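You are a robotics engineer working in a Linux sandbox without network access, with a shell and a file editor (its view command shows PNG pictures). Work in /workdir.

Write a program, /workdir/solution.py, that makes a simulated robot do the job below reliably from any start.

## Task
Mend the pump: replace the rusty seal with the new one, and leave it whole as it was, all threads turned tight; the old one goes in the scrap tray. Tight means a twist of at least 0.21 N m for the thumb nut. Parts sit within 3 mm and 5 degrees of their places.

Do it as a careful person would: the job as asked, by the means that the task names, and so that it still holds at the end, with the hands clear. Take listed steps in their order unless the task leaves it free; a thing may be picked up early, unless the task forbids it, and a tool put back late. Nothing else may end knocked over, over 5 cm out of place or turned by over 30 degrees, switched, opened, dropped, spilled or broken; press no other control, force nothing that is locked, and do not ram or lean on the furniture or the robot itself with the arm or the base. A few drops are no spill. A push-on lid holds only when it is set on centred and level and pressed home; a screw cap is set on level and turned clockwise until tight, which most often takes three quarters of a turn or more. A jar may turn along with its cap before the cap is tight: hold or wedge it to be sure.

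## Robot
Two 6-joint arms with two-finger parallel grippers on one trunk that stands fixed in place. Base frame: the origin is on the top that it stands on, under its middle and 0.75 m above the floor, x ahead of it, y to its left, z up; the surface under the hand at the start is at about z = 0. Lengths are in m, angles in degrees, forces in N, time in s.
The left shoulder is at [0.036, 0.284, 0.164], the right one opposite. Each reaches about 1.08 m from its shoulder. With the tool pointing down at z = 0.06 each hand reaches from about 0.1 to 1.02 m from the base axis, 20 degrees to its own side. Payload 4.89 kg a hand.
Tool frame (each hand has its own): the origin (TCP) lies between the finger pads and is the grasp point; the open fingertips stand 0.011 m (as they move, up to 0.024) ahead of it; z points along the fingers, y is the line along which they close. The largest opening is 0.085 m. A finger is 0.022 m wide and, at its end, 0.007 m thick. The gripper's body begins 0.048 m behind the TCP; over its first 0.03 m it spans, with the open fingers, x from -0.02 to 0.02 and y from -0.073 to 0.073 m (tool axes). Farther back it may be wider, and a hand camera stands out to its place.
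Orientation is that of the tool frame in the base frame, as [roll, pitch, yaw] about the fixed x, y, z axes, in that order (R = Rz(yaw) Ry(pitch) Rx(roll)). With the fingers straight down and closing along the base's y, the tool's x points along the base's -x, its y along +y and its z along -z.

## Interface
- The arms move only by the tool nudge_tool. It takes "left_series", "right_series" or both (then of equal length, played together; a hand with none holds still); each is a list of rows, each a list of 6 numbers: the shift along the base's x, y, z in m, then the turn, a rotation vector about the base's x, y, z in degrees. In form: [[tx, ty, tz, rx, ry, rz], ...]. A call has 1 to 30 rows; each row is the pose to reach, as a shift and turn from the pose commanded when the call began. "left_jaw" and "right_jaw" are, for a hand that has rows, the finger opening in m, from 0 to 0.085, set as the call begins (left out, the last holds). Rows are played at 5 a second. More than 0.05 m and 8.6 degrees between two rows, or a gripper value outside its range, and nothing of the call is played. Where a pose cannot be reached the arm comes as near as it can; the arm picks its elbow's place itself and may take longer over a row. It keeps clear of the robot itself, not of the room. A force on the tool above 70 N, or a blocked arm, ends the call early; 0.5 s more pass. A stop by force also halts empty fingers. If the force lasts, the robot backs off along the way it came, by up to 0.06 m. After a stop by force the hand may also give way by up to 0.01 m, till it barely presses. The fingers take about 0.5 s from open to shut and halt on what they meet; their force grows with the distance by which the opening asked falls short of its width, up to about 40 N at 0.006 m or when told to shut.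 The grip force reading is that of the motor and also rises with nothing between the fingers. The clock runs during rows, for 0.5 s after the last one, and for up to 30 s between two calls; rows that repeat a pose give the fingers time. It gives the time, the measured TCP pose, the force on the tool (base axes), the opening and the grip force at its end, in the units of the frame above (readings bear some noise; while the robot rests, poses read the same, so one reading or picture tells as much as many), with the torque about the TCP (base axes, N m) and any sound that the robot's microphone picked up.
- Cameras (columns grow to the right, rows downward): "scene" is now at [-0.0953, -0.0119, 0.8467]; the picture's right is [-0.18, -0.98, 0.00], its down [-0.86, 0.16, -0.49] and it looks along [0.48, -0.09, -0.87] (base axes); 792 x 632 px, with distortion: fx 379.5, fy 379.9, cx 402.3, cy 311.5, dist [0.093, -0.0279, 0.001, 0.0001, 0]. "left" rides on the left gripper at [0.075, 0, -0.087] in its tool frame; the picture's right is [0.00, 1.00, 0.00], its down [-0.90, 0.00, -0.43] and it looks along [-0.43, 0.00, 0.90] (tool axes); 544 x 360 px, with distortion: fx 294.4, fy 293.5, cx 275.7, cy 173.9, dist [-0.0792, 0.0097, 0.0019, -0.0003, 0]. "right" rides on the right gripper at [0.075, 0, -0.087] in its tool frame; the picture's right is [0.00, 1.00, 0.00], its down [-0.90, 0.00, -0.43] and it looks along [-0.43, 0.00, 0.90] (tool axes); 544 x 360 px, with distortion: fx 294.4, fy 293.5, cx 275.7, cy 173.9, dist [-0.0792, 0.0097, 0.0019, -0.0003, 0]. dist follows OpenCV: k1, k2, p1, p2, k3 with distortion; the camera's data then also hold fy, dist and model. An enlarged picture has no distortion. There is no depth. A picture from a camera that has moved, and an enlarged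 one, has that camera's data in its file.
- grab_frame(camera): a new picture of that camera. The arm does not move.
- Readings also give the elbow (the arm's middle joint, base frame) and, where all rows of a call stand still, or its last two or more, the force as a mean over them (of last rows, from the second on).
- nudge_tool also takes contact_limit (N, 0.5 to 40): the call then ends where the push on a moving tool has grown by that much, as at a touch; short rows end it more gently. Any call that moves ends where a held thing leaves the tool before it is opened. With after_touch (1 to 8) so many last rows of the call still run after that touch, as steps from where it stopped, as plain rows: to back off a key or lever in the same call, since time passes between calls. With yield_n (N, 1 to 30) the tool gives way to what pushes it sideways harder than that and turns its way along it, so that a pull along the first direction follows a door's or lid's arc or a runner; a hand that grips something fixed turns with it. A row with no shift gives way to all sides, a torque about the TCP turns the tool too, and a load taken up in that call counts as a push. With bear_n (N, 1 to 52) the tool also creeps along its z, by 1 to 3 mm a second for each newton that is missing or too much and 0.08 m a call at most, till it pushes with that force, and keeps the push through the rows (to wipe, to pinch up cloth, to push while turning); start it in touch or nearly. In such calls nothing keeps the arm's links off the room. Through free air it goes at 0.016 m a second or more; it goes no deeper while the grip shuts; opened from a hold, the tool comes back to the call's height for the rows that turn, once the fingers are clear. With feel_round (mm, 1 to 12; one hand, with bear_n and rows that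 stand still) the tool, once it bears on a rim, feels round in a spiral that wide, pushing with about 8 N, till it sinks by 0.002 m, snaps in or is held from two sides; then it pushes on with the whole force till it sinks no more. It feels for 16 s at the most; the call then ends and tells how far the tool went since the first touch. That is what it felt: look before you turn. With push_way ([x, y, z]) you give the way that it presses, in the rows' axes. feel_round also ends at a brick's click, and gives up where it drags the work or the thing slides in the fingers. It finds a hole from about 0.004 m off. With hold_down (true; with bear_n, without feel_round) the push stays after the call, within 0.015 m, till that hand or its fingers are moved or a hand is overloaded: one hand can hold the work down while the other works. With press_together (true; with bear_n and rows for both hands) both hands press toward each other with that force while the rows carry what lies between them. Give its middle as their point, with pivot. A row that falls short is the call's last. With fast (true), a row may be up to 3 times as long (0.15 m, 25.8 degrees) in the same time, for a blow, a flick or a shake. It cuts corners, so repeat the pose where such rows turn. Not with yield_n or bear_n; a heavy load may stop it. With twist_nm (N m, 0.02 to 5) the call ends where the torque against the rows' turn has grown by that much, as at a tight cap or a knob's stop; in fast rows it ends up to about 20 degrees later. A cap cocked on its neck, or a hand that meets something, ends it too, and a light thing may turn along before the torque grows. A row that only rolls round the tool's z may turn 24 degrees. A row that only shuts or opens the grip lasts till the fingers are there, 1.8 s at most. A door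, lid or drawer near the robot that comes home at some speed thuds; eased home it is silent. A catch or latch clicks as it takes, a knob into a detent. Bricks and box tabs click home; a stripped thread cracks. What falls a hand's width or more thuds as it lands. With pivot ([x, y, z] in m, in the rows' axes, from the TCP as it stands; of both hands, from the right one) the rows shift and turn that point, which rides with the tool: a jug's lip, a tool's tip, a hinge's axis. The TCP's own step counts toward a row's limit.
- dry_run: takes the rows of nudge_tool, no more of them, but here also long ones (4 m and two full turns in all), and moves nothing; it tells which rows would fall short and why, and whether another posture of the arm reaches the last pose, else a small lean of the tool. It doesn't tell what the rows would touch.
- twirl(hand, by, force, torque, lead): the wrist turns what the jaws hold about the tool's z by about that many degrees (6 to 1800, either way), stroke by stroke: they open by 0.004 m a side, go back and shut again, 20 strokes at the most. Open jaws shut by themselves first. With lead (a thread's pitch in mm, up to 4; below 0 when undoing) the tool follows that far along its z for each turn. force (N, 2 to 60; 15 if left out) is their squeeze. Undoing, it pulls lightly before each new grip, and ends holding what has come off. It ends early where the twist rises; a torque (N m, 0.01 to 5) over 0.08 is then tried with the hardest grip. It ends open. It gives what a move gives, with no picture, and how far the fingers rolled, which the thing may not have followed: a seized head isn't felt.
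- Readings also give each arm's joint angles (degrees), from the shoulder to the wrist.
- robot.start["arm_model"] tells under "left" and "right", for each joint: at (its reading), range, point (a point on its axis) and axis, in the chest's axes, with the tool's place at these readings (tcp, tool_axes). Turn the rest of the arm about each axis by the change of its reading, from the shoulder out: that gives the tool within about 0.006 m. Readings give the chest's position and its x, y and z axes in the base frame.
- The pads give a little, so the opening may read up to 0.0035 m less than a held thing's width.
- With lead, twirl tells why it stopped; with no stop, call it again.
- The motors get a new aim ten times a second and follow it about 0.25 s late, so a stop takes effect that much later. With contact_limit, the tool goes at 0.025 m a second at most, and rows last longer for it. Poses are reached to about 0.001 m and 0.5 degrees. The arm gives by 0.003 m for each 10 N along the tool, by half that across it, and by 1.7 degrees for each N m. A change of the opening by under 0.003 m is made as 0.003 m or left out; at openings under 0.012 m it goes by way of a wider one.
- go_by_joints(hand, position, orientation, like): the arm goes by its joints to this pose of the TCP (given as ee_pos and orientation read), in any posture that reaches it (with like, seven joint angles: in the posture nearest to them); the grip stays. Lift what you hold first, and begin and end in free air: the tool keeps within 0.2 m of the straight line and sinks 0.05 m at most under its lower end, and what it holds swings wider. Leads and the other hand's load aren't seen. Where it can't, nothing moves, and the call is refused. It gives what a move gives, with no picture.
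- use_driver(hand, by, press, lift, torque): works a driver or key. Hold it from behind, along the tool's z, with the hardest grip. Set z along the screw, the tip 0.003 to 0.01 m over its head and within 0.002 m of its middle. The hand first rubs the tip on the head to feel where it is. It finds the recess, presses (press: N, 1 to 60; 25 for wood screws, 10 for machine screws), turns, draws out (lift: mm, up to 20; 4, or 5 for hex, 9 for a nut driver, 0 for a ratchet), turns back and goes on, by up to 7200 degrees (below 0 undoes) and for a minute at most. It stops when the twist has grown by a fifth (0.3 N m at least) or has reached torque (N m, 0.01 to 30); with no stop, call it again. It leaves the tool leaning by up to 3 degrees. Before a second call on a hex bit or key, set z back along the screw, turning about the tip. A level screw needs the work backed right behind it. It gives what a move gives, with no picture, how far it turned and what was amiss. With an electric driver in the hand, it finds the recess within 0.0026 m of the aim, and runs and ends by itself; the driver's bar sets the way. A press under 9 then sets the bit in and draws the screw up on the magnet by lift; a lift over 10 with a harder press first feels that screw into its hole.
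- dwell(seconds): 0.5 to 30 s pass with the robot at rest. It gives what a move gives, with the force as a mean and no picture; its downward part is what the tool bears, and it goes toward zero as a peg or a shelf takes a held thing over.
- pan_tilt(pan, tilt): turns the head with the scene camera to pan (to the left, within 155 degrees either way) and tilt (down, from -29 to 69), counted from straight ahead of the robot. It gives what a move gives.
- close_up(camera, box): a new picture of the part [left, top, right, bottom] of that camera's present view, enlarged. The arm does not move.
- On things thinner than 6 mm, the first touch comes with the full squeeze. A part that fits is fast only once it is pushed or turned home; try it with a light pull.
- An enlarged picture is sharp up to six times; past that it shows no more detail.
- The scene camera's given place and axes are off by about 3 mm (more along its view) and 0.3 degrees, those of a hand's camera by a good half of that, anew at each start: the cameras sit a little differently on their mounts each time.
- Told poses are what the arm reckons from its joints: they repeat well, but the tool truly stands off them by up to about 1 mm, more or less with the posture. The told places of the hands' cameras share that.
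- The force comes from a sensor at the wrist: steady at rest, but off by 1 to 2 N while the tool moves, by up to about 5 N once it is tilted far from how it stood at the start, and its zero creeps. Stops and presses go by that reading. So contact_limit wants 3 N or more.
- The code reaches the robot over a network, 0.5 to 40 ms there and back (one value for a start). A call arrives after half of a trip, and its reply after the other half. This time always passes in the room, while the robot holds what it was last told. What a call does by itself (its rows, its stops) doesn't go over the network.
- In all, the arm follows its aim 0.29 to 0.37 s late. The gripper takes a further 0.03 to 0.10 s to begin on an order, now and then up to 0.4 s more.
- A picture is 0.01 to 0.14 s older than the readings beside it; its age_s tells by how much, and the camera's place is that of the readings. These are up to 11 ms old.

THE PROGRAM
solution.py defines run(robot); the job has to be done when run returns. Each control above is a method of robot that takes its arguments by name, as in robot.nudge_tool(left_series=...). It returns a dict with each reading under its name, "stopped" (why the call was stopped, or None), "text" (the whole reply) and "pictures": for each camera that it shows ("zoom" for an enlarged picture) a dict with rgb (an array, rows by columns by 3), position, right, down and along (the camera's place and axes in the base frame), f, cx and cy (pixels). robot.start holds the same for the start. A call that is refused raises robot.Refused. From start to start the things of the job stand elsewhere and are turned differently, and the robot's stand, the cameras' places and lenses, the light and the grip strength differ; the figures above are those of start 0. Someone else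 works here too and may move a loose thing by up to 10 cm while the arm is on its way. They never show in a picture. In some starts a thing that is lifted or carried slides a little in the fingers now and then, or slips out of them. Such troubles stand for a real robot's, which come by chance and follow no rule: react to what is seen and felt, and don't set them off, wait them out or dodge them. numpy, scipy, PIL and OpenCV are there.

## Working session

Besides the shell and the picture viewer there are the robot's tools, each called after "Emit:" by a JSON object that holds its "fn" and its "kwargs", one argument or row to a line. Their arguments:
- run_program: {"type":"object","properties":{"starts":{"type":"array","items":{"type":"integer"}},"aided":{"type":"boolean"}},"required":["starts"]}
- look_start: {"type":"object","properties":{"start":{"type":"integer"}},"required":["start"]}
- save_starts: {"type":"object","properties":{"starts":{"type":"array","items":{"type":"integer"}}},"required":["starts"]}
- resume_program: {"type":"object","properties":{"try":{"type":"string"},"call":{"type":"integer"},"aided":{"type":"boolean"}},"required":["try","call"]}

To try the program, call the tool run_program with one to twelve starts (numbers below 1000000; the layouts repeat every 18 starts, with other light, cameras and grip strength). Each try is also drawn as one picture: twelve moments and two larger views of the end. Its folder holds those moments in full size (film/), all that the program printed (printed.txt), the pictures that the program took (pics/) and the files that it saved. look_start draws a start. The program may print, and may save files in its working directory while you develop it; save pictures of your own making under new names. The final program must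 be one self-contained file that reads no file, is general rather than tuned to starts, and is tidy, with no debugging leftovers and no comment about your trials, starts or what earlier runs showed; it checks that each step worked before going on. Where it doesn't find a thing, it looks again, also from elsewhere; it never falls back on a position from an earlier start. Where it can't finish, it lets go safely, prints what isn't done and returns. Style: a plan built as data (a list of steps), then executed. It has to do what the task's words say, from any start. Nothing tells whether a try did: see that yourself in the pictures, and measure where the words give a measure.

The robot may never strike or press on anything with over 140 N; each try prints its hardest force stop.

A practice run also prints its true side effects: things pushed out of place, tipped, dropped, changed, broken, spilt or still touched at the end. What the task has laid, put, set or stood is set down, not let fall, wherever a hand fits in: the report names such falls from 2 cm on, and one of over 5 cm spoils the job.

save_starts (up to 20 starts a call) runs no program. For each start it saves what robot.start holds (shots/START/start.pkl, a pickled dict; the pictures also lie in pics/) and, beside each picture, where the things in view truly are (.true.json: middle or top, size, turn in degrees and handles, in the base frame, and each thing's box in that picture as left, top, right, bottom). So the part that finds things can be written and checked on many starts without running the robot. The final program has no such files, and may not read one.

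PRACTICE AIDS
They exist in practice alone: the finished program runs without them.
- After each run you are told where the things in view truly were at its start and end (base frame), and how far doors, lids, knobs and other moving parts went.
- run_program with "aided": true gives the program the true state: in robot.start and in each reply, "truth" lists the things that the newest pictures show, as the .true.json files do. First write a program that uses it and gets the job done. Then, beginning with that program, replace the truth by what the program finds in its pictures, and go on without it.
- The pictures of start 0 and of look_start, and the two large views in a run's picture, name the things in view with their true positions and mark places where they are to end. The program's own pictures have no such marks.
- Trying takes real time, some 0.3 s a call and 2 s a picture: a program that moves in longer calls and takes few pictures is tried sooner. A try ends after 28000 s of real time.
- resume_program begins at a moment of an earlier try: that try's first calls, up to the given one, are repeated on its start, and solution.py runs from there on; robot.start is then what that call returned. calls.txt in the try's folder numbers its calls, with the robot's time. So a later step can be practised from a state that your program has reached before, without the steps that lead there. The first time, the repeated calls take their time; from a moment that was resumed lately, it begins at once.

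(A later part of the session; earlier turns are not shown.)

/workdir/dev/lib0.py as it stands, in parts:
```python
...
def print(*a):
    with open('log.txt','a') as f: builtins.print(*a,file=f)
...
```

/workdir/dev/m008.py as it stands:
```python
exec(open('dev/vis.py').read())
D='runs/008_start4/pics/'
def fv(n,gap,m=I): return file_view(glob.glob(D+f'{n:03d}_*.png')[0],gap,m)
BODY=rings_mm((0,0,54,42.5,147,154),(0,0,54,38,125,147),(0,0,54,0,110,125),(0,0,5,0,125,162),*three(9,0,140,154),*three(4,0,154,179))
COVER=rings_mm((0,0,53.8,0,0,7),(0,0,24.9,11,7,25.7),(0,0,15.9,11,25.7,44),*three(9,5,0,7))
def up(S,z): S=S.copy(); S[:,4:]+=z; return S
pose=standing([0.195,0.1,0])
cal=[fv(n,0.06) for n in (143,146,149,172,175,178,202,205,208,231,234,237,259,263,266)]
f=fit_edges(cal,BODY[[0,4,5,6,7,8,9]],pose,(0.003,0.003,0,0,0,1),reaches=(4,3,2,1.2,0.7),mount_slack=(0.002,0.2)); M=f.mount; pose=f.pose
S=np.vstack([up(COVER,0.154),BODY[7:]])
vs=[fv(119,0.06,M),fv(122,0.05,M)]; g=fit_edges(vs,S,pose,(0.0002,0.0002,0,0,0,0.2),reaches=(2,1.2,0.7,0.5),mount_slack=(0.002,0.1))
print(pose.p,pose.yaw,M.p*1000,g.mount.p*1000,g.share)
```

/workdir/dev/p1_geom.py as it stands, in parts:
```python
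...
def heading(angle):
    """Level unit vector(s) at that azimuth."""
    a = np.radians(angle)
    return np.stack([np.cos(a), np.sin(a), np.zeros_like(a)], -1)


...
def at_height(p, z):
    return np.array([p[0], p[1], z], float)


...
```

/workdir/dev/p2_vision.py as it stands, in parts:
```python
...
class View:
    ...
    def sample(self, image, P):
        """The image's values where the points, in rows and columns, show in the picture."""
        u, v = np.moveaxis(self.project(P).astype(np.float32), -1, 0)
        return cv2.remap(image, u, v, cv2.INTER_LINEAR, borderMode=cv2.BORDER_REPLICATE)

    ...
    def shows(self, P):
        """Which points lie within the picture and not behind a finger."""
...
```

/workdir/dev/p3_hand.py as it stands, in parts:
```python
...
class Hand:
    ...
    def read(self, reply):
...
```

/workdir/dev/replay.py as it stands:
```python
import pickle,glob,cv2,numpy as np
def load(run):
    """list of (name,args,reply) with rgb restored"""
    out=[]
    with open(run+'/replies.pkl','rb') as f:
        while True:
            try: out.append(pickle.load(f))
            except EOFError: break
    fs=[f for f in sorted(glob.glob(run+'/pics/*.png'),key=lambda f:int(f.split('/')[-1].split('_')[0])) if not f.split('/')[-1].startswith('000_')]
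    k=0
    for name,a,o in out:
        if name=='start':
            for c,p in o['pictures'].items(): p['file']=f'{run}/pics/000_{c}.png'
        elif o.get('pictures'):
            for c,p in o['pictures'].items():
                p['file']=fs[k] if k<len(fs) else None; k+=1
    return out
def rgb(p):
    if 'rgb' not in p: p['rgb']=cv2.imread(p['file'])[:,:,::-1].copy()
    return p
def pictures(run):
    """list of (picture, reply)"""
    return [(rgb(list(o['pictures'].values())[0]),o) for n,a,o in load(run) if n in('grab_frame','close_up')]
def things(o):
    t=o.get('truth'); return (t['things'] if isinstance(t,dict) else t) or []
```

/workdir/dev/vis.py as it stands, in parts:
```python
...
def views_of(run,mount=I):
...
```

View /workdir/v/a.png

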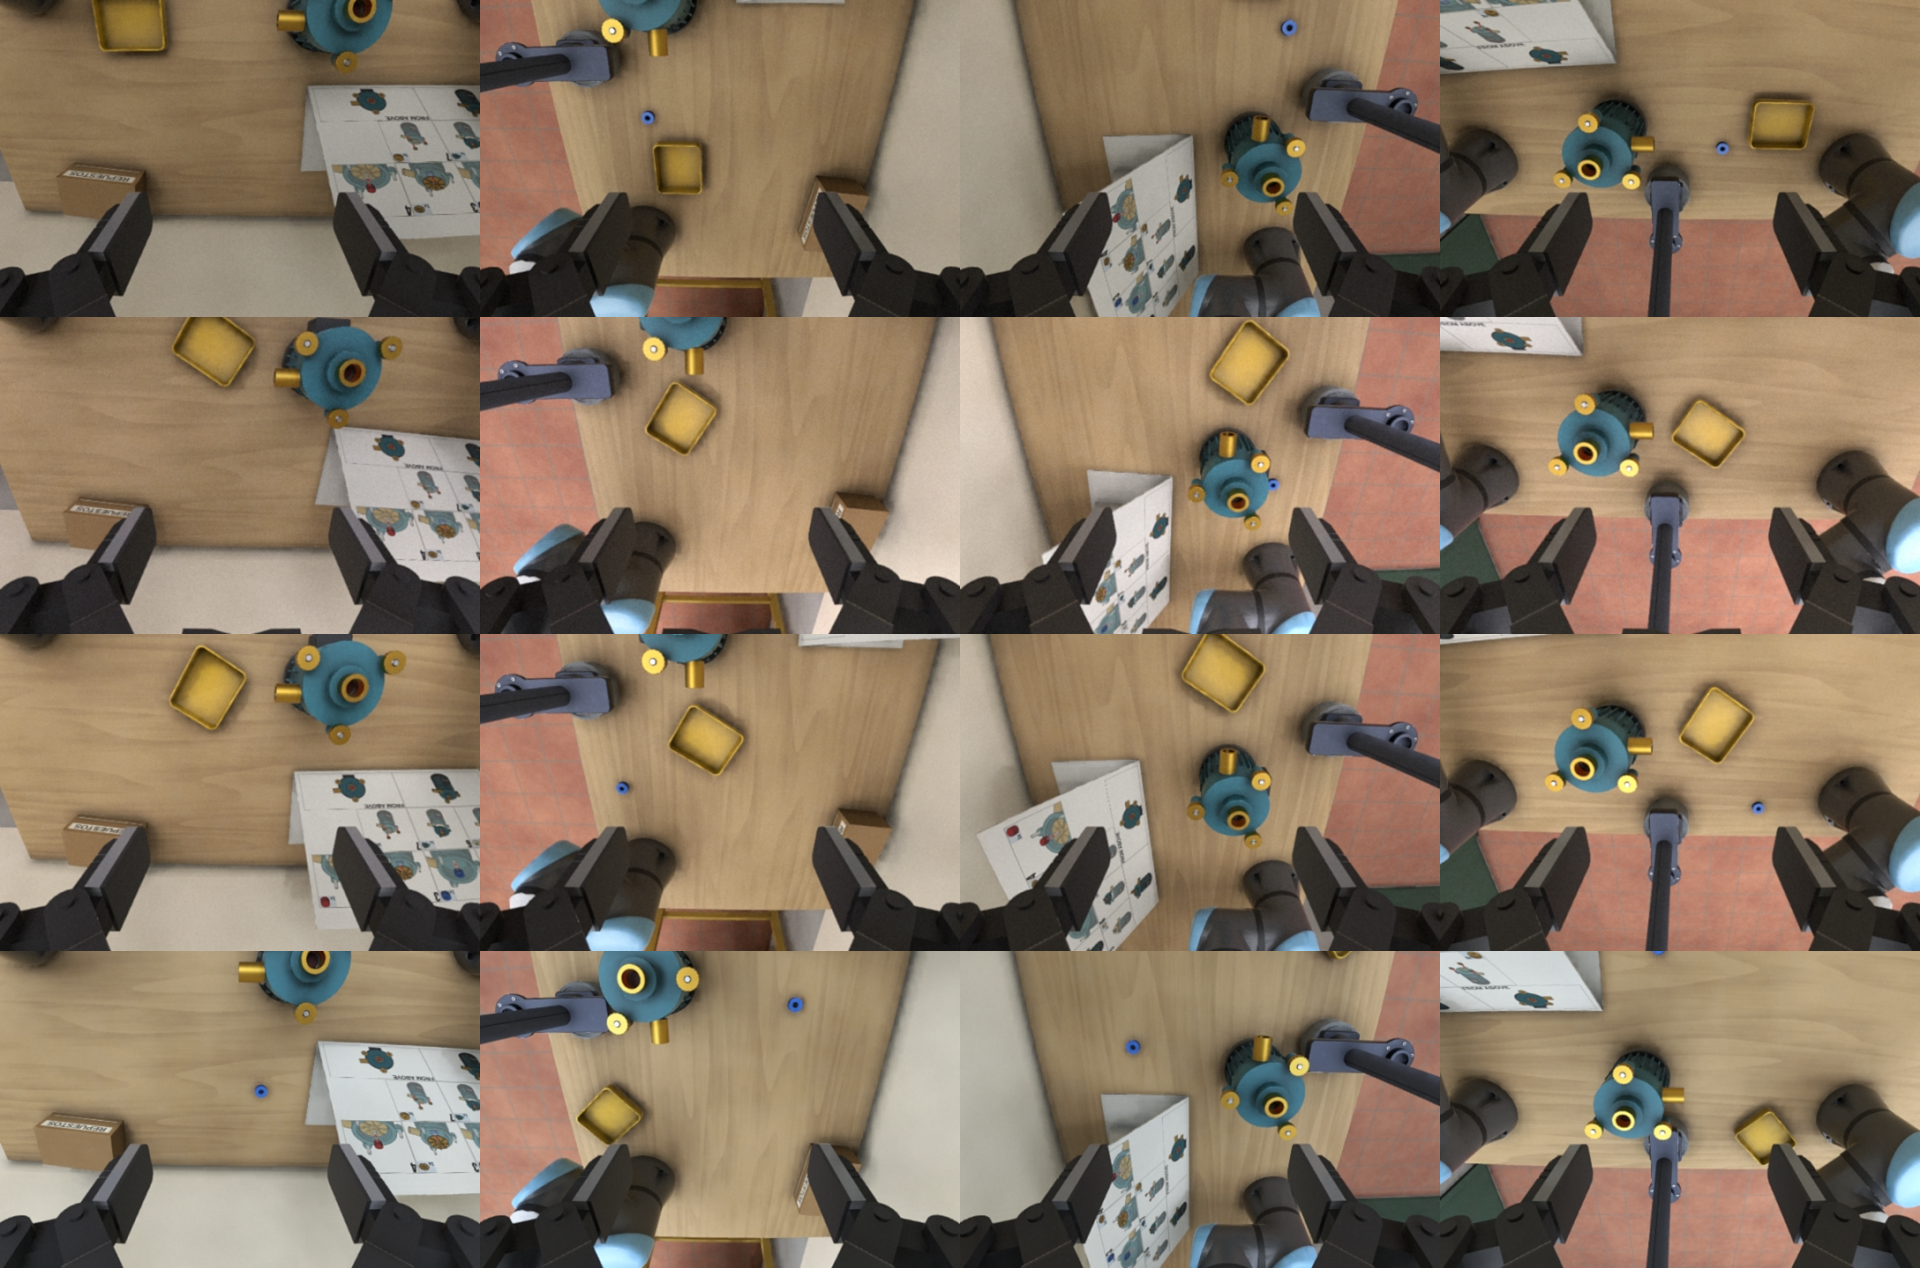

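```bash
cd /workdir; cat > dev/t2.py <<'E'
exec(open('dev/vis.py').read())
from collections import defaultdict
S=defaultdict(list)
def tint(c): c=c+4; return np.array([np.log(c[...,0]/c[...,1]),np.log(c[...,2]/c[...,1]),c.mean(-1)]).T
def ring(c,r,z): return at_height(c,z)+r*heading(np.linspace(0,360,24,endpoint=False))
for r in sorted(glob.glob('runs/009_*')+glob.glob('runs/010_*')):
    vs=views_of(r); T={}
    for v in vs[:4]:
        for x in v.things: T.setdefault(x['name'],x)
    c=np.array(T['pump cover']['centre'])-[0.009,0,0]
    tabs=[]
    for v in vs:
        def add(n,P):
            s=v.shows(P)
            if s.sum()>0.7*len(P): S[n].append(np.median(tint(v.sample(v.image,P[s][None])[0]),0))
        for x in v.things:
            if x['name']=='new seal' and x.get('tilt',0)<5 : add('seal',ring(x['centre'],0.0095,x['foot_top_z'][1]))
            if x['name']=='scrap tray': add('tray',ring(x['centre'],0.02,0.004))
            if x['name']=='pump cover': add('cover',ring(c,0.042,0.161)); add('inlet',ring(c,0.0135,0.198))
            if x['name']=='thumb nut': add('nut',ring(x['centre'],0.009,0.1767))
        add('table',ring(c+[0.2,-0.25,0],0.05,0))
for n,a in S.items():
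    a=np.array(a); print(n,len(a),'\n',np.percentile(a,[0,5,50,95,100],axis=0).round(2).T)
E
python3 dev/t2.py
```

```text
nut 572 
 [[-5.4000e-01 -1.9000e-01  2.3000e-01  3.2000e-01  3.4000e-01]
 [-1.2100e+00 -1.1100e+00 -8.8000e-01  4.6000e-01  6.4000e-01]
 [ 4.7070e+01  6.3370e+01  9.6490e+01  1.9336e+02  2.2381e+02]]
table 184 
 [[ 1.2000e-01  1.2000e-01  1.7000e-01  2.1000e-01  2.2000e-01]
 [-3.6000e-01 -3.5000e-01 -2.9000e-01 -2.4000e-01 -2.3000e-01]
 [ 9.8350e+01  1.0598e+02  1.2568e+02  1.5063e+02  1.7050e+02]]
seal 657 
 [[ -0.71  -0.61  -0.47  -0.24   0.26]
 [ -0.98   0.38   0.57   0.63   0.67]
 [ 44.8   58.75  92.91 125.97 210.46]]
cover 156 
 [[-6.1000e-01 -5.9000e-01 -5.0000e-01 -3.9000e-01 -3.7000e-01]
 [ 7.0000e-02  7.0000e-02  1.2000e-01  1.6000e-01  1.7000e-01]
 [ 6.8080e+01  7.1980e+01  8.5880e+01  1.1184e+02  1.2107e+02]]
inlet 177 
 [[ 1.0000e-02  1.1000e-01  2.2000e-01  3.1000e-01  3.2000e-01]
 [-1.1700e+00 -1.1100e+00 -7.7000e-01 -5.4000e-01 -2.3000e-01]
 [ 5.3720e+01  6.5740e+01  9.3320e+01  1.8342e+02  2.0951e+02]]
tray 79 
 [[ 1.4000e-01  1.7000e-01  2.1000e-01  2.6000e-01  2.7000e-01]
 [-1.2300e+00 -1.2100e+00 -9.9000e-01 -6.3000e-01 -5.3000e-01]
 [ 9.1090e+01  9.4650e+01  1.2327e+02  1.6490e+02  1.8269e+02]]
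```

```bash
cd /workdir; grep -v "^    \|pic" runs/008_start9/printed.txt | cut -c1-330 | grep -v '^$' | head -60; grep -n "cap\|pull\|grip" runs/008_start4/printed.txt | cut -c1-220 | head -60
```

```text
(no output)
```

```bash
cd /workdir; ls runs/008_start9 runs/008_start4; wc runs/008_start9/*.txt; head -c 1500 runs/008_start9/calls.txt
```

```text
runs/008_start4:
calls.txt
film
film.png
log.txt
pics
printed.txt
solution.py

runs/008_start9:
calls.txt
film
film.png
log.txt
pics
printed.txt
solution.py
  78  312 1611 runs/008_start9/calls.txt
  70 1197 6852 runs/008_start9/log.txt
   0    0    0 runs/008_start9/printed.txt
 148 1509 8463 total
1 2.5 s nudge_tool
2 4.4 s nudge_tool
3 5.5 s nudge_tool
4 8.0 s nudge_tool
5 9.3 s nudge_tool
6 13.4 s nudge_tool
7 17.1 s nudge_tool
8 21.4 s nudge_tool
9 25.0 s nudge_tool
10 27.5 s nudge_tool
11 29.4 s nudge_tool
12 33.7 s nudge_tool
13 37.8 s nudge_tool
14 42.1 s nudge_tool
15 46.2 s nudge_tool
16 46.3 s close_up
17 50.6 s nudge_tool
18 54.8 s nudge_tool
19 54.8 s close_up
20 59.2 s nudge_tool
21 63.3 s nudge_tool
22 63.3 s close_up
23 67.6 s nudge_tool
24 68.5 s nudge_tool
25 70.2 s nudge_tool
26 70.2 s close_up
27 72.4 s nudge_tool
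28 73.5 s nudge_tool
29 75.2 s nudge_tool
30 77.3 s nudge_tool
31 79.6 s nudge_tool
32 80.7 s nudge_tool
33 81.7 s nudge_tool
34 81.8 s close_up
35 82.7 s nudge_tool
36 82.7 s close_up
37 83.8 s nudge_tool
38 85.1 s nudge_tool
39 87.2 s nudge_tool
40 88.8 s nudge_tool
41 90.2 s nudge_tool
42 90.2 s close_up
43 92.5 s nudge_tool
44 93.6 s nudge_tool
45 93.6 s close_up
46 96.1 s nudge_tool
47 96.1 s close_up
48 100.2 s nudge_tool
49 101.3 s nudge_tool
50 105.1 s nudge_tool
51 105.1 s close_up
52 109.2 s nudge_tool
53 110.7 s nudge_tool
54 114.4 s nudge_tool
55 114.4 s close_up
56 118.5 s nudge_tool
57 119.6 s nudge_tool
58 123.3 s nudge_tool
59 123.3 s close_up
60 127.4 s nudge_tool
61 128.5 s nudge_tool
62 132.2 s nudge_tool
63 132.2 s close_up
64 136.3 s nudge_tool
65 137.4 s nudge_tool
66 141.1 s nudge_tool
67 141.1 s close_up
68 145.2 s nudge_tool
69 146.3 s nudge_tool
70 150.0 s nudge_tool
71 150.0 s close_up
72 152.7 s nudge_tool
73 153.
```

```bash
cd /workdir; cut -c1-260 runs/008_start9/log.txt; echo; grep -n "cap\|pull\|grip" runs/008_start4/log.txt | cut -c1-200 | tail -42
```

```text
variant 9
 #5 t=9.3 (1.3 sim 2.8 real) [0.2567, 0.1003, 0.1872] [180.0, -0.4, 65.4] F [0.2, -0.2, -0.2] T [0.03, 0.03, 0.0] gap 0.0404 0.1 stop None q [55.3, 10.5, 0.0, 102.5, 113.4, 90.0, 169.9]
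stroke 0 #6 t=13.4 (4.1 sim 38.9 real) [0.2571, 0.1, 0.1889] [179.9, -0.2, 45.2] F [0.5, 0.6, 0.1] T [-0.03, 0.07, -0.03] gap 0.026 42.8 stop None q [55.4, 10.5, 0.0, 102.2, 112.9, 90.1, -169.9]
stroke 1 #8 t=21.4 (4.3 sim 44.6 real) [0.2571, 0.1, 0.1899] [-179.8, -0.1, 45.0] F [0.9, 0.4, 0.3] T [0.02, 0.13, -0.04] gap 0.028 16.4 stop None q [55.2, 10.4, 0.0, 102.1, 112.7, 89.8, -169.8]
stroke 2 #10 t=27.5 (2.5 sim 16.4 real) [0.2573, 0.1002, 0.191] [179.9, -0.1, -169.3] F [1.0, 0.1, 0.2] T [-0.03, 0.14, -0.01] gap 0.026 28.6 stop stopped in row 7 (right hand): the held thing left the tool; the commanded pose is now the measured one q [55.2, 
stroke 3 #12 t=33.7 (4.3 sim 38.5 real) [0.2568, 0.0995, 0.1922] [-179.7, 0.1, 39.8] F [-2.4, 2.4, -0.7] T [0.04, 0.1, -0.03] gap 0.026 40.4 stop None q [55.1, 10.3, 0.0, 101.9, 112.2, 89.7, -164.6]
stroke 4 #14 t=42.1 (4.3 sim 34.7 real) [0.2571, 0.1, 0.1932] [180.0, 0.1, 39.7] F [-3.1, 3.5, -0.6] T [0.0, 0.0, -0.03] gap 0.028 16.6 stop None q [55.2, 10.4, 0.0, 101.6, 111.8, 89.9, -164.5]
  pic 16
     thumb nut [0.257, 0.1, 0.174] [0.028, 0.028, 0.016] -93.0 0 [0.166, 0.182]
stroke 5 #17 t=50.6 (4.4 sim 38.9 real) [0.2573, 0.0998, 0.1947] [-179.6, 0.0, 39.6] F [-2.4, 4.5, -7.6] T [0.1, -0.11, -0.04] gap 0.026 40.6 stop None q [55.1, 10.1, 0.0, 101.7, 112.0, 89.7, -164.5]
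  pic 19
     thumb nut [0.257, 0.1, 0.175] [0.028, 0.028, 0.016] -118.0 0 [0.167, 0.183]
stroke 6 #20 t=59.2 (4.4 sim 42.1 real) [0.257, 0.0998, 0.1958] [-179.8, 0.0, 39.8] F [-1.9, 1.4, -7.8] T [0.08, 0.05, -0.04] gap 0.028 17.3 stop None q [55.2, 10.1, 0.0, 101.5, 111.7, 89.8, -164.6]
  pic 22
     thumb nut [0.257, 0.1, 0.176] [0.028, 0.028, 0.016] -139.0 0 [0.168, 0.184]
stroke 7 #23 t=67.6 (4.3 sim 34.5 real) [0.2577, 0.0995, 0.1999] [-179.8, 0.0, 39.9] F [-0.7, 1.2, -2.2] T [0.12, 0.0, -0.01] gap 0.026 41.4 stop None q [55.1, 9.9, 0.0, 101.2, 111.2, 89.8, -164.7]
test #24 t=68.5 (0.9 sim 7.7 real) [0.2576, 0.0991, 0.2026] [-179.8, 0.0, 39.8] F [-0.4, 0.1, -1.2] T [0.05, -0.01, -0.02] gap 0.026 40.8 stop None q [55.1, 9.7, 0.0, 100.9, 110.7, 89.8, -164.7]
lift #25 t=70.2 (1.7 sim 7.3 real) [0.2586, 0.0993, 0.2222] [-179.8, 0.0, 39.8] F [0.1, 0.2, -1.3] T [-0.03, 0.01, -0.01] gap 0.026 41.1 stop None q [55.1, 8.9, 0.0, 98.9, 107.8, 89.8, -164.8]
  pic 26
     thumb nut [0.258, 0.099, 0.203] [0.028, 0.028, 0.016] -163.0 0 [0.195, 0.211]
set #31 t=79.6 (2.3 sim 7.2 real) [0.3599, -0.0002, 0.0274] [-179.7, 0.0, -124.8] F [0.0, -0.8, -0.5] T [0.09, -0.02, 0.02] gap 0.026 41.0 stop stopped in row 9 (right hand): the force on the tool changed by as much as was asked; the commanded pose now lies on
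  pic 34
     thumb nut [0.36, 0.0, 0.008] [0.028, 0.028, 0.016] 32.0 0 [0.0, 0.016]
  pic 36
     thumb nut [0.36, 0.0, 0.008] [0.028, 0.028, 0.016] 32.0 0 [0.0, 0.016]
grip #38 t=85.1 (1.3 sim 3.1 real) [0.3598, 0.0002, 0.0271] [-179.7, 0.0, -124.8] F [0.1, -0.9, -0.4] T [0.12, 0.05, 0.01] gap 0.026 17.2 stop None q [39.6, 19.4, 0.0, 119.6, 139.0, 90.3, -15.6]
  pic 42
     thumb nut [0.257, 0.1, 0.196] [0.028, 0.028, 0.016] 37.0 0 [0.188, 0.204]
  pic 45
     thumb nut [0.257, 0.1, 0.192] [0.028, 0.028, 0.016] -158.0 0 [0.183, 0.2]
touch #46 t=96.1 (2.5 sim 12.9 real) [0.2571, 0.0998, 0.1957] [-180.0, 0.0, 45.2] F [0.8, -0.2, 0.2] T [0.05, 0.02, -0.01] gap 0.026 16.8 stop stopped in row 10 (right hand): the force on the tool changed by as much as was asked; the commanded pose now lies on
  pic 47
     thumb nut [0.257, 0.1, 0.177] [0.028, 0.028, 0.016] -157.0 0 [0.169, 0.185]
stroke 0 #48 t=100.2 (4.1 sim 40.8 real) [0.2571, 0.0998, 0.1944] [179.9, 0.0, 65.7] F [3.9, 0.8, -0.6] T [-0.03, 0.06, 0.03] gap 0.026 41.1 stop None q [55.3, 10.2, 0.0, 101.6, 111.8, 90.1, 169.6]
 0]]
  pic 51
     thumb nut [0.257, 0.1, 0.175] [0.028, 0.028, 0.016] -137.0 0 [0.167, 0.183]
stroke 1 #52 t=109.2 (4.1 sim 32.7 real) [0.257, 0.0994, 0.1936] [180.0, 0.2, 65.3] F [4.2, -3.0, 0.4] T [-0.01, 0.14, 0.03] gap 0.028 42.4 stop None q [55.3, 10.3, 0.0, 101.6, 111.8, 90.0, 170.0]
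 0]]
  pic 55
     thumb nut [0.257, 0.1, 0.174] [0.028, 0.028, 0.016] -117.0 0 [0.166, 0.182]
stroke 2 #56 t=118.5 (4.1 sim 39.6 real) [0.257, 0.1, 0.1926] [-180.0, -0.2, 65.4] F [4.0, 0.2, -0.4] T [0.03, 0.09, 0.04] gap 0.026 42.9 stop None q [55.3, 10.3, 0.0, 101.9, 112.3, 90.0, 169.9]
 0]]
  pic 59
     thumb nut [0.257, 0.1, 0.173] [0.028, 0.028, 0.016] -92.0 0 [0.165, 0.181]
stroke 3 #60 t=127.4 (4.1 sim 34.5 real) [0.2569, 0.0993, 0.1909] [180.0, 0.2, 65.5] F [0.6, -3.5, -0.3] T [0.02, 0.08, 0.04] gap 0.028 42.4 stop None q [55.3, 10.5, 0.0, 101.8, 112.0, 90.1, 169.8]
 0]]
  pic 63
     thumb nut [0.257, 0.1, 0.172] [0.028, 0.028, 0.016] -72.0 0 [0.164, 0.18]
stroke 4 #64 t=136.3 (4.1 sim 41.4 real) [0.257, 0.0997, 0.1899] [-179.8, 0.1, 65.2] F [3.1, 0.8, 0.1] T [-0.1, -0.03, 0.02] gap 0.026 42.9 stop None q [55.2, 10.5, 0.0, 101.9, 112.3, 89.8, 170.0]
 0]]
  pic 67
     thumb nut [0.257, 0.1, 0.171] [0.028, 0.028, 0.016] -46.0 0 [0.163, 0.179]
stroke 5 #68 t=145.2 (4.1 sim 37.5 real) [0.257, 0.0995, 0.1886] [179.9, 0.0, 65.0] F [0.8, 0.0, -1.4] T [0.0, 0.01, 0.04] gap 0.028 42.4 stop None q [55.3, 10.5, 0.0, 102.2, 112.8, 90.1, 170.3]
 0]]
  pic 71
     thumb nut [0.257, 0.1, 0.169] [0.028, 0.028, 0.016] -27.0 0 [0.161, 0.177]
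stroke 6 #72 t=152.7 (2.7 sim 26.4 real) [0.2572, 0.0997, 0.1878] [-180.0, 0.1, -107.5] F [1.2, -2.2, -0.4] T [0.02, 0.2, -0.51] gap 0.026 42.4 stop stopped in row 10 (right hand): the torque grew by the amount asked; the commanded pose is now the measured one
 0]]
stopped in row 10 (right hand): the torque grew by the amount asked; the commanded pose is now the measured one
dwell #73 t=153.7 (1.0 sim 10.5 real) [0.2572, 0.0997, 0.1878] [-180.0, 0.1, -106.5] F [0.8, -1.5, -0.3] T [-0.12, -0.01, -0.42] gap 0.026 42.8 stop None q [55.3, 10.5, 0.0, 102.3, 112.9, 90.0, -18.3]
  pic 76
     thumb nut [0.257, 0.1, 0.169] [0.028, 0.028, 0.016] -175.0 0 [0.161, 0.177]
twirl #77 t=170.3 (13.3 sim 92.2 real) [0.2574, 0.0999, 0.1878] [-179.9, 0.2, 24.6] F [0.3, -0.6, -0.2] T [0.08, 0.05, 0.0] gap 0.042 0.1 stop the twist at the wrist rose to the torque asked for q [55.2, 10.7, 0.0, 102.1, 112.6, 89.9, -149.4]
 0]]
fingers rolled: 18.0
strokes: 2
stopped: the twist at the wrist rose to the torque asked for
  pic 78
     thumb nut [0.257, 0.1, 0.169] [0.028, 0.028, 0.016] -179.0 0 [0.161, 0.177]

55:     shaft cap [0.195, 0.1, 0.165] [0.02, 0.02, 0.014] -90.0 0 [0.157, 0.172]
61:     shaft cap [0.195, 0.1, 0.165] [0.02, 0.02, 0.014] -90.0 0 [0.157, 0.172]
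63:grip #97 t=233.5 (1.0 sim 6.3 real) [0.1954, 0.1, 0.2094] [-179.9, -0.4, 179.7] F [0.0, -0.3, 0.0] T [0.13, 0.01, 0.0] gap 0.032 39.8 stop None q [60.9, 7.1, 0.0, 102.8, 109.7, 89.7, 61.1]
64:pull #98 t=234.4 (0.9 sim 4.5 real) [0.1951, 0.0999, 0.2104] [-179.8, -0.4, 179.7] F [-0.4, -0.6, -3.4] T [0.1, -0.05, 0.01] gap 0.032 39.6 stop None q [60.9, 7.1, 0.0, 102.7, 109.5, 89.8, 61.1]
65:pull #99 t=235.2 (0.8 sim 3.6 real) [0.1953, 0.1, 0.2128] [-179.9, -0.3, 179.7] F [-0.3, -0.8, -3.1] T [0.12, -0.04, 0.01] gap 0.032 39.5 stop None q [60.9, 7.0, 0.0, 102.5, 109.2, 89.8, 61.1]
66:pull #100 t=236.1 (0.9 sim 2.8 real) [0.1951, 0.0999, 0.2147] [-179.9, -0.3, 179.7] F [0.0, -0.7, -3.1] T [0.12, 0.03, -0.01] gap 0.032 39.8 stop None q [60.9, 6.9, 0.0, 102.3, 108.9, 89.8, 61.1]
67:pull #101 t=236.9 (0.8 sim 2.7 real) [0.1951, 0.1, 0.2168] [-179.9, -0.4, 179.7] F [-0.3, -0.5, -2.9] T [0.09, -0.04, 0.0] gap 0.032 39.6 stop None q [60.9, 6.8, 0.0, 102.1, 108.6, 89.8, 61.1]
71:     shaft cap [0.195, 0.1, 0.165] [0.02, 0.02, 0.014] -90.0 0 [0.157, 0.172]
77:     shaft cap [0.195, 0.1, 0.165] [0.02, 0.02, 0.014] -90.0 0 [0.157, 0.172]
85:     shaft cap [0.195, 0.1, 0.165] [0.02, 0.02, 0.014] -90.0 0 [0.157, 0.172]
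90:     shaft cap [0.195, 0.1, 0.165] [0.02, 0.02, 0.014] -90.0 0 [0.157, 0.172]
95:     shaft cap [0.195, 0.1, 0.165] [0.02, 0.02, 0.014] -90.0 0 [0.157, 0.172]
101:     shaft cap [0.195, 0.1, 0.165] [0.02, 0.02, 0.014] -90.0 0 [0.157, 0.172]
103:grip #125 t=267.8 (1.3 sim 5.4 real) [0.1953, 0.1002, 0.1807] [-179.9, -0.1, -179.7] F [-0.1, -0.5, 0.5] T [0.08, 0.0, 0.04] gap 0.0381 40.0 stop None q [61.0, 8.6, 0.0, 105.7, 114.1, 89.9, 60.6]
104:pull #126 t=268.6 (0.8 sim 3.5 real) [0.1952, 0.1001, 0.1822] [-179.9, -0.1, -179.7] F [-0.2, 0.1, -0.9] T [-0.01, -0.01, 0.01] gap 0.0381 39.8 stop None q [61.0, 8.5, 0.0, 105.5, 113.9, 90.0, 60.
105:pull #127 t=269.4 (0.8 sim 2.2 real) [0.1953, 0.1, 0.1839] [-179.9, -0.1, -179.7] F [-0.4, -0.4, -1.3] T [0.07, -0.04, 0.0] gap 0.0381 40.0 stop None q [61.0, 8.4, 0.0, 105.3, 113.6, 90.0, 60.7]
106:pull #128 t=270.3 (0.9 sim 2.3 real) [0.1954, 0.1002, 0.1858] [-179.9, -0.1, -179.7] F [-0.5, -0.4, -0.6] T [0.05, -0.05, 0.0] gap 0.0381 39.4 stop None q [61.0, 8.3, 0.0, 105.2, 113.3, 90.0, 60.7
110:     shaft cap [0.195, 0.1, 0.165] [0.02, 0.02, 0.014] -90.0 0 [0.157, 0.172]
116:     shaft cap [0.195, 0.1, 0.165] [0.02, 0.02, 0.014] -90.0 0 [0.157, 0.172]
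123:     shaft cap [0.195, 0.1, 0.165] [0.02, 0.02, 0.014] -90.0 0 [0.157, 0.172]
127:     shaft cap [0.195, 0.1, 0.165] [0.02, 0.02, 0.014] -90.0 0 [0.157, 0.172]
131:     shaft cap [0.195, 0.1, 0.165] [0.02, 0.02, 0.014] -90.0 0 [0.157, 0.172]
133:cap at #150 t=300.8 (1.8 sim 3.9 real) [0.195, 0.1002, 0.1837] [-180.0, 0.0, -179.9] F [-0.2, -0.1, 0.6] T [0.02, -0.01, 0.02] gap 0.036 0.0 stop None q [61.0, 8.4, 0.0, 105.5, 113.8, 90.0, 60.9]
136:     shaft cap [0.195, 0.1, 0.165] [0.02, 0.02, 0.014] -90.0 0 [0.157, 0.172]
138:grip #152 t=301.9 (1.1 sim 5.6 real) [0.195, 0.1, 0.1839] [-179.9, 0.0, -179.9] F [0.2, -1.2, 1.2] T [-0.03, 0.02, 0.02] gap 0.02 39.5 stop None q [61.0, 8.4, 0.0, 105.5, 113.8, 90.0, 60.9]
139:pull #153 t=302.7 (0.8 sim 4.8 real) [0.195, 0.1, 0.1839] [-179.8, 0.0, -180.0] F [0.4, -2.8, -3.7] T [-0.02, -0.03, 0.02] gap 0.02 39.5 stop None q [61.0, 8.4, 0.0, 105.3, 113.6, 90.1, 61.0]
140:pull #154 t=303.6 (0.9 sim 5.2 real) [0.195, 0.0999, 0.1839] [180.0, 0.0, -179.9] F [0.6, 0.5, -11.3] T [0.06, -0.02, 0.01] gap 0.02 39.7 stop None q [61.0, 8.4, 0.0, 105.5, 113.8, 90.0, 60.9]
141:pull #155 t=304.4 (0.8 sim 5.3 real) [0.195, 0.1, 0.1839] [-179.8, 0.0, 180.0] F [0.8, -2.2, -16.9] T [-0.04, -0.02, 0.0] gap 0.02 39.5 stop None q [61.0, 8.4, 0.0, 105.3, 113.6, 90.1, 61.0]
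142:pull #156 t=305.4 (1.0 sim 5.3 real) [0.1951, 0.1003, 0.1924] [179.9, 0.0, -179.9] F [-0.7, -0.1, -0.9] T [0.01, -0.09, 0.01] gap 0.02 39.8 stop None q [61.0, 7.9, 0.0, 104.7, 112.7, 90.0, 60.9]
145:     shaft cap [0.195, 0.1, 0.173] [0.02, 0.02, 0.014] -90.0 0 [0.166, 0.18]
150:     shaft cap [0.195, 0.1, 0.213] [0.02, 0.02, 0.014] -90.0 0 [0.206, 0.22]
154:     shaft cap [0.361, -0.179, 0.007] [0.02, 0.02, 0.014] -90.0 0 [0.0, 0.014]
168:grip #180 t=336.5 (1.1 sim 4.4 real) [0.1949, 0.1001, 0.1699] [179.9, -0.2, -179.9] F [0.1, -0.7, 0.1] T [0.0, 0.03, 0.02] gap 0.024 39.6 stop None q [60.9, 9.2, 0.0, 106.7, 115.9, 89.8, 60.8]
169:pull #181 t=337.3 (0.8 sim 3.6 real) [0.1948, 0.0999, 0.1717] [179.9, -0.3, -179.9] F [-0.4, -0.5, -2.0] T [0.07, -0.03, 0.01] gap 0.024 39.4 stop None q [60.9, 9.1, 0.0, 106.6, 115.6, 89.7, 60.8]
170:pull #182 t=338.2 (0.9 sim 2.5 real) [0.1949, 0.0999, 0.174] [179.9, -0.2, -179.9] F [-0.4, -0.7, -1.8] T [0.1, -0.02, 0.01] gap 0.024 39.9 stop None q [60.9, 8.9, 0.0, 106.4, 115.3, 89.7, 60.8]
171:pull #183 t=339.0 (0.8 sim 2.5 real) [0.1948, 0.1, 0.1762] [179.9, -0.2, -179.9] F [-0.5, -0.1, -2.0] T [0.03, -0.05, 0.01] gap 0.024 40.1 stop None q [60.9, 8.8, 0.0, 106.3, 115.0, 89.7, 60.8]
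195:grip #207 t=370.7 (1.1 sim 3.4 real) [0.1945, 0.1, 0.1502] [-180.0, -0.2, -180.0] F [0.3, -0.3, 0.7] T [0.03, 0.08, 0.03] gap 0.0259 39.7 stop None q [61.0, 10.5, 0.0, 108.4, 118.8, 89.8, 61.0]
196:pull #208 t=371.5 (0.8 sim 2.7 real) [0.1945, 0.1003, 0.1523] [-180.0, -0.2, -180.0] F [0.2, -0.5, -0.5] T [0.08, 0.06, 0.01] gap 0.0259 39.7 stop None q [61.0, 10.3, 0.0, 108.2, 118.5, 89.8, 61.0
197:pull #209 t=372.4 (0.9 sim 3.4 real) [0.1944, 0.1002, 0.1542] [-180.0, -0.2, -180.0] F [0.0, -0.4, -0.8] T [0.05, 0.02, 0.0] gap 0.0259 40.1 stop None q [61.0, 10.2, 0.0, 108.1, 118.2, 89.8, 61.0]
198:pull #210 t=373.2 (0.8 sim 2.7 real) [0.1944, 0.1003, 0.1566] [-180.0, -0.2, -180.0] F [-0.7, 0.1, -0.8] T [-0.02, -0.08, -0.01] gap 0.0259 39.8 stop None q [61.0, 10.1, 0.0, 107.9, 117.9, 89.8, 6
```

```bash
cd /workdir; cat > dev/t3.py <<'E'
exec(open('dev/m008.py').read())
def tint(c): c=c+4; return np.array([np.log(c[...,0]/c[...,1]),np.log(c[...,2]/c[...,1]),c.mean(-1)-4]).T
def show(name,n,x0,y0,x1,y1):
    v=fv(n,0.06); k=v.image.shape[1]/480
    c=v.image[int(y0*k):int(y1*k),int(x0*k):int(x1*k)].reshape(-1,3); t=tint(c)
    print(name,np.percentile(t,[5,50,95],axis=0).round(2).T.tolist())
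show('cream top',146,170,40,300,85); show('cream hub side',160,190,90,245,108); show('cream bore',160,195,165,240,185)
show('red top',175,220,120,255,155); show('red side',190,220,120,255,138)
show('imp',205,170,80,215,150); show('imp2',226,200,10,330,50)
show('rust top',248,205,140,220,170); show('rust top2',234,212,95,224,118); show('rust side',248,222,116,255,125)
show('teal cav',263,180,70,280,90); show('teal rim',263,200,215,280,228)
show('table',226,20,20,150,130); show('table',263,400,30,460,150); show('finger',226,90,230,120,260); show('pad top',226,130,150,140,170)
show('leaflet',119,340,185,390,200); show('spout',248,55,105,105,150)
E
python3 dev/t3.py
```

```text
[0.19476073 0.09955904 0.        ] -0.26065701154414345 [ 1.34157721 -0.18181778 -1.04478951] [-0.34093528 -0.05022484  0.36999172] 0.6599664923298502
cream top [[0.03, 0.04, 0.04], [-0.11, -0.1, -0.09], [172.59, 200.38, 209.96]]
cream hub side [[0.03, 0.04, 0.05], [-0.12, -0.11, -0.09], [169.28, 180.02, 189.09]]
cream bore [[0.04, 0.05, 0.06], [-0.14, -0.12, -0.11], [79.83, 87.72, 119.26]]
red top [[0.96, 1.12, 1.13], [-0.22, -0.09, -0.06], [91.0, 100.41, 109.24]]
red side [[0.86, 1.17, 1.23], [-0.31, -0.15, -0.08], [61.8, 80.2, 92.81]]
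imp [[0.27, 0.3, 0.41], [-1.43, -1.06, -0.95], [43.73, 66.63, 82.04]]
imp2 [[0.2, 0.36, 0.46], [-1.75, -1.19, -0.34], [73.24, 85.98, 120.25]]
rust top [[0.39, 0.41, 0.43], [-0.28, -0.26, -0.23], [50.8, 58.29, 80.57]]
rust top2 [[0.42, 0.45, 0.46], [-0.36, -0.32, -0.27], [58.84, 75.87, 86.03]]
rust side [[0.11, 0.39, 0.48], [-0.38, -0.25, -0.05], [51.68, 71.84, 92.8]]
teal cav [[-0.52, -0.5, -0.46], [0.11, 0.12, 0.13], [66.12, 73.51, 78.33]]
teal rim [[-0.61, -0.59, -0.5], [0.11, 0.11, 0.12], [93.01, 94.88, 98.85]]
table [[0.16, 0.17, 0.18], [-0.3, -0.29, -0.27], [137.93, 149.68, 153.81]]
table [[0.16, 0.17, 0.19], [-0.29, -0.27, -0.26], [112.16, 132.3, 146.58]]
finger [[0.05, 0.07, 0.13], [-0.17, -0.05, -0.03], [29.63, 44.94, 54.8]]
pad top [[0.03, 0.04, 0.06], [-0.04, -0.01, -0.0], [52.01, 122.9, 124.5]]
leaflet [[0.04, 0.18, 0.2], [-0.29, -0.28, -0.07], [88.21, 110.66, 143.38]]
spout [[0.1, 0.24, 0.43], [-1.26, -0.9, -0.72], [77.24, 121.68, 198.77]]
```

```bash
cd /workdir; cat > dev/t4.py <<'E'
import sys; sys.path.insert(0,'dev')
from replay import *
seen=set()
for r in sorted(glob.glob('runs/009_*')+glob.glob('runs/010_*')):
    for n,a,o in load(r):
        key=(n,str(o.get('stopped'))[-60:],tuple(k for k in o if 'reach' in k or 'short' in k))
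        if key not in seen:
            seen.add(key); print('##',r,n,[k for k in o if not k.startswith(('left_','right_','chest','head'))]); print('   ',o.get('stopped'))
            for k in o:
                if 'reach' in k or 'short' in k: print('   ',k,o[k])
            if n in('close_up',): print(o['pictures'], o['text'][:400])
            if n=='dry_run': print(o['text'][:700])
E
python3 dev/t4.py | cut -c1-900
```

```text
## runs/009_start18 start ['stopped', 'text', 'time', 'truth', 'pictures', 'arm_model']
    None
## runs/009_start18 nudge_tool ['stopped', 'text', 'time', "left joints allow a turn about the tool's z of", 'truth', 'pictures']
    None
## runs/009_start18 grab_frame ['stopped', 'text', 'taken', 'truth', 'pictures']
    None
## runs/009_start18 close_up ['stopped', 'text', '1.17 times; it has an f, cx and cy of its own', 'truth', 'pictures']
    None
{'zoom': {'position': array([0.2059, 0.1442, 0.3365]), 'right': array([ 0.5883, -0.8087,  0.0028]), 'down': array([-0.731 , -0.5304,  0.4293]), 'along': array([-0.3457, -0.2546, -0.9031]), 'f': 343.2, 'cx': 272.6, 'cy': 204.3, 'age_s': 0.114, 'file': 'runs/009_start18/pics/014_zoom.png'}} 1.17 times; it has an f, cx and cy of its own
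## runs/009_start18 dry_run ['stopped', 'text', 'right hand would fall short', 'truth', 'pictures']
    None
    right hand would fall short row 2, 3 (row 2: the arm would meet the robot's body; short by 0.07 m and 0.0 degrees; no clear posture reaches the last pose from here)
right hand would fall short: row 2, 3 (row 2: the arm would meet the robot's body; short by 0.07 m and 0.0 degrees; no clear posture reaches the last pose from here)
## runs/009_start18 dry_run ['stopped', 'text', 'every row is in reach', 'truth', 'pictures']
    None
    every row is in reach 
every row is in reach
## runs/009_start18 nudge_tool ['stopped', 'text', 'time', "right joints allow a turn about the tool's z of", 'stopped in row 8 (right hand)', 'truth', 'pictures']
    stopped in row 8 (right hand): the force on the tool changed by as much as was asked; the commanded pose now lies on the row's line, as far along as the tool got
## runs/009_start23 nudge_tool ['stopped', 'text', 'time', 'right hand out of reach, approached as far as the arm can', "right joints allow a turn about the tool's z of", 'truth', 'pictures']
    None
    right hand out of reach, approached as far as the arm can row 1 (row 1: the arm would meet the robot's body; short by 0.011 m and 0.0 degrees)
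## runs/009_start25 nudge_tool ['stopped', 'text', 'time', "right joints allow a turn about the tool's z of", 'stops so far', 'stopped in row 1 (right hand)', 'truth', 'pictures']
    stopped in row 1 (right hand): the force on the tool passed its limit at 70 N (the readings are from after the stop); the commanded pose is now the measured one
## runs/009_start30 nudge_tool ['stopped', 'text', 'time', "right joints allow a turn about the tool's z of", 'heard', 'stopped in row 6 (right hand)', 'truth', 'pictures']
    stopped in row 6 (right hand): the held thing left the tool; the commanded pose is now the measured one
## runs/010_start42 dwell ['stopped', 'text', 'time', 'stops so far', 'truth', 'pictures']
    None
```

```bash
cd /workdir; cat > dev/t4.py <<'E'
import sys; sys.path.insert(0,'dev')
from replay import *
seen=set()
for r in sorted(glob.glob('runs/009_*'))[:4]:
    for n,a,o in load(r):
        if n=='close_up' and (r,str(a['box'])) not in seen:
            seen.add((r,str(a['box']))); p=rgb(o['pictures']['zoom']); print(r,a['box'],p['rgb'].shape,p['f'],p['cx'],p['cy'])
        if n=='start': p=rgb(o['pictures']['right']); print(p['rgb'].shape,p['f'],p['cx'],p['cy'],p['dist'])
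for r in ('runs/009_start30','runs/010_start42'):
  for n,a,o in load(r):
    if 'heard' in o: print(o['heard'], o['right_ee_pos'], o['stopped'])
E
python3 dev/t4.py | cut -c1-900; grep -n -B3 -A3 "left the tool" runs/010_start42/log.txt runs/009_start30/log.txt | cut -c1-330
```

```text
(360, 544, 3) 294.4 275.7 173.9 [-0.0792  0.0097  0.0019 -0.0003  0.    ]
runs/009_start18 [90, 10, 460, 300] (358, 544, 3) 343.2 272.6 204.3
runs/009_start18 [130, 20, 420, 240] (358, 544, 3) 459.8 272.9 252.6
runs/009_start18 [170, 130, 380, 320] (358, 544, 3) 540.4 273.1 81.9
runs/009_start18 [170, 40, 380, 240] (358, 544, 3) 513.0 273.0 241.3
runs/009_start18 [190, 160, 360, 300] (358, 544, 3) 738.2 273.7 35.3
(360, 544, 3) 294.4 275.7 173.9 [-0.0792  0.0097  0.0019 -0.0003  0.    ]
runs/009_start19 [90, 10, 460, 300] (358, 544, 3) 343.2 272.6 204.3
runs/009_start19 [130, 20, 420, 240] (358, 544, 3) 459.8 272.9 252.6
runs/009_start19 [170, 130, 380, 320] (358, 544, 3) 540.4 273.1 81.9
runs/009_start19 [170, 40, 380, 240] (358, 544, 3) 513.0 273.0 241.3
runs/009_start19 [190, 160, 360, 300] (358, 544, 3) 738.2 273.7 35.3
(360, 544, 3) 294.4 275.7 173.9 [-0.0792  0.0097  0.0019 -0.0003  0.    ]
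runs/009_start20 [90, 10, 460, 300] (358, 544, 3) 343.2 272.6 204.3
runs/009_start20 [130, 20, 420, 240] (358, 544, 3) 459.8 272.9 252.6
runs/009_start20 [170, 130, 380, 320] (358, 544, 3) 540.4 273.1 81.9
runs/009_start20 [170, 40, 380, 240] (358, 544, 3) 513.0 273.0 241.3
runs/009_start20 [190, 160, 360, 300] (358, 544, 3) 738.2 273.7 35.3
(360, 544, 3) 294.4 275.7 173.9 [-0.0792  0.0097  0.0019 -0.0003  0.    ]
runs/009_start21 [90, 10, 460, 300] (358, 544, 3) 343.2 272.6 204.3
runs/009_start21 [130, 20, 420, 240] (358, 544, 3) 459.8 272.9 252.6
runs/009_start21 [170, 130, 380, 320] (358, 544, 3) 540.4 273.1 81.9
runs/009_start21 [170, 40, 380, 240] (358, 544, 3) 513.0 273.0 241.3
runs/009_start21 [190, 160, 360, 300] (358, 544, 3) 738.2 273.7 35.3
thud [0.0752, 0.1442, 0.2313] stopped in row 6 (right hand): the held thing left the tool; the commanded pose is now the measured one
thud [0.4146, -0.0304, 0.1411] stopped in row 4 (right hand): the held thing left the tool; the commanded pose is now the measured one
runs/010_start42/log.txt-105-  #75 t=107(10s) r nudge n=7 {} | p [0.4746, -0.1196, 0.2703] o [180.0, -0.2, 179.8] F [0.7, 0.0, -0.4] T [0.0, 0.1, -0.01] gap 0.0239 43.2 q6 20.9
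runs/010_start42/log.txt-106-  #76 t=109(10s) r nudge n=9 {} | p [0.1941, 0.0992, 0.2701] o [-180.0, 0.0, 180.0] F [0.4, -0.3, -0.5] T [0.05, 0.06, 0.01] gap 0.0239 43.8 q6 61.0
runs/010_start42/log.txt-107-  #77 t=111(10s) r nudge n=7 {} | p [0.4149, -0.0308, 0.2698] o [-180.0, -0.2, -179.9] F [0.5, 0.0, -0.4] T [-0.01, 0.07, 0.01] gap 0.0239 44.4 q6 32.8
runs/010_start42/log.txt:108:  #78 t=113(5s) r nudge n=7 {} | p [0.4146, -0.0304, 0.1411] o [-179.9, -0.2, -180.0] F [0.3, 0.3, -0.1] T [-0.04, 0.04, 0.01] gap 0.0 32.3 q6 32.9 STOP stopped in row 4 (right hand): the held thing left the tool; the commanded pose is now the measured one ['heard: thud']
runs/010_start42/log.txt-109-LOST 3
runs/010_start42/log.txt-110-  #79 t=115(6s) r dwell n=0 {'seconds': 2} | p [0.4145, -0.0303, 0.141] o [-180.0, -0.2, -179.9] F [0.7, 0.2, -0.3] T [-0.03, 0.1, 0.02] gap 0.0 32.5 q6 32.9
runs/010_start42/log.txt-111-  #80 t=117(4s) r nudge n=4 {'right_jaw': 0.085} | p [0.4147, -0.031, 0.3001] o [179.9, 0.0, -180.0] F [0.7, -0.1, -0.3] T [0.01, 0.1, 0.0] gap 0.0851 0.0 q6 32.8
--
runs/009_start30/log.txt-70-  #53 t=58(3s) r nudge n=1 {'right_jaw': 0.0} | p [0.0752, 0.1445, 0.0257] o [-180.0, 0.1, 180.0] F [-0.5, -0.7, 1.6] T [-0.01, -0.03, 0.0] gap 0.0251 40.9 q6 74.8
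runs/009_start30/log.txt-71-  #54 picture 17 close_up {'camera': 'right', 'box': [190, 160, 360, 300]}
runs/009_start30/log.txt-72-    seal [0.075, 0.145, 0.006] 147.0 0 err [ 0.2 -0.5 -0.3] [-0.  -0.1 -0. ]
runs/009_start30/log.txt:73:  #55 t=60(5s) r nudge n=7 {} | p [0.0752, 0.1442, 0.2313] o [179.9, 0.1, 180.0] F [0.2, -0.1, 0.1] T [0.01, 0.04, -0.01] gap 0.0 33.1 q6 74.8 STOP stopped in row 6 (right hand): the held thing left the tool; the commanded pose is now the measured one ['heard: thud']
runs/009_start30/log.txt-74-  #56 picture 18 close_up {'camera': 'right', 'box': [190, 160, 360, 300]}
runs/009_start30/log.txt-75-    seal [0.144, 0.25, 0.013] 54.0 86 err [0. 0. 0.] [0. 0. 0.]
runs/009_start30/log.txt-76-  #57 t=62(5s) r nudge n=5 {} | p [0.195, 0.1, 0.2804] o [-180.0, 0.0, 180.0] F [-0.2, -0.1, 0.4] T [0.0, -0.04, -0.01] gap 0.0 32.8 q6 61.0
```

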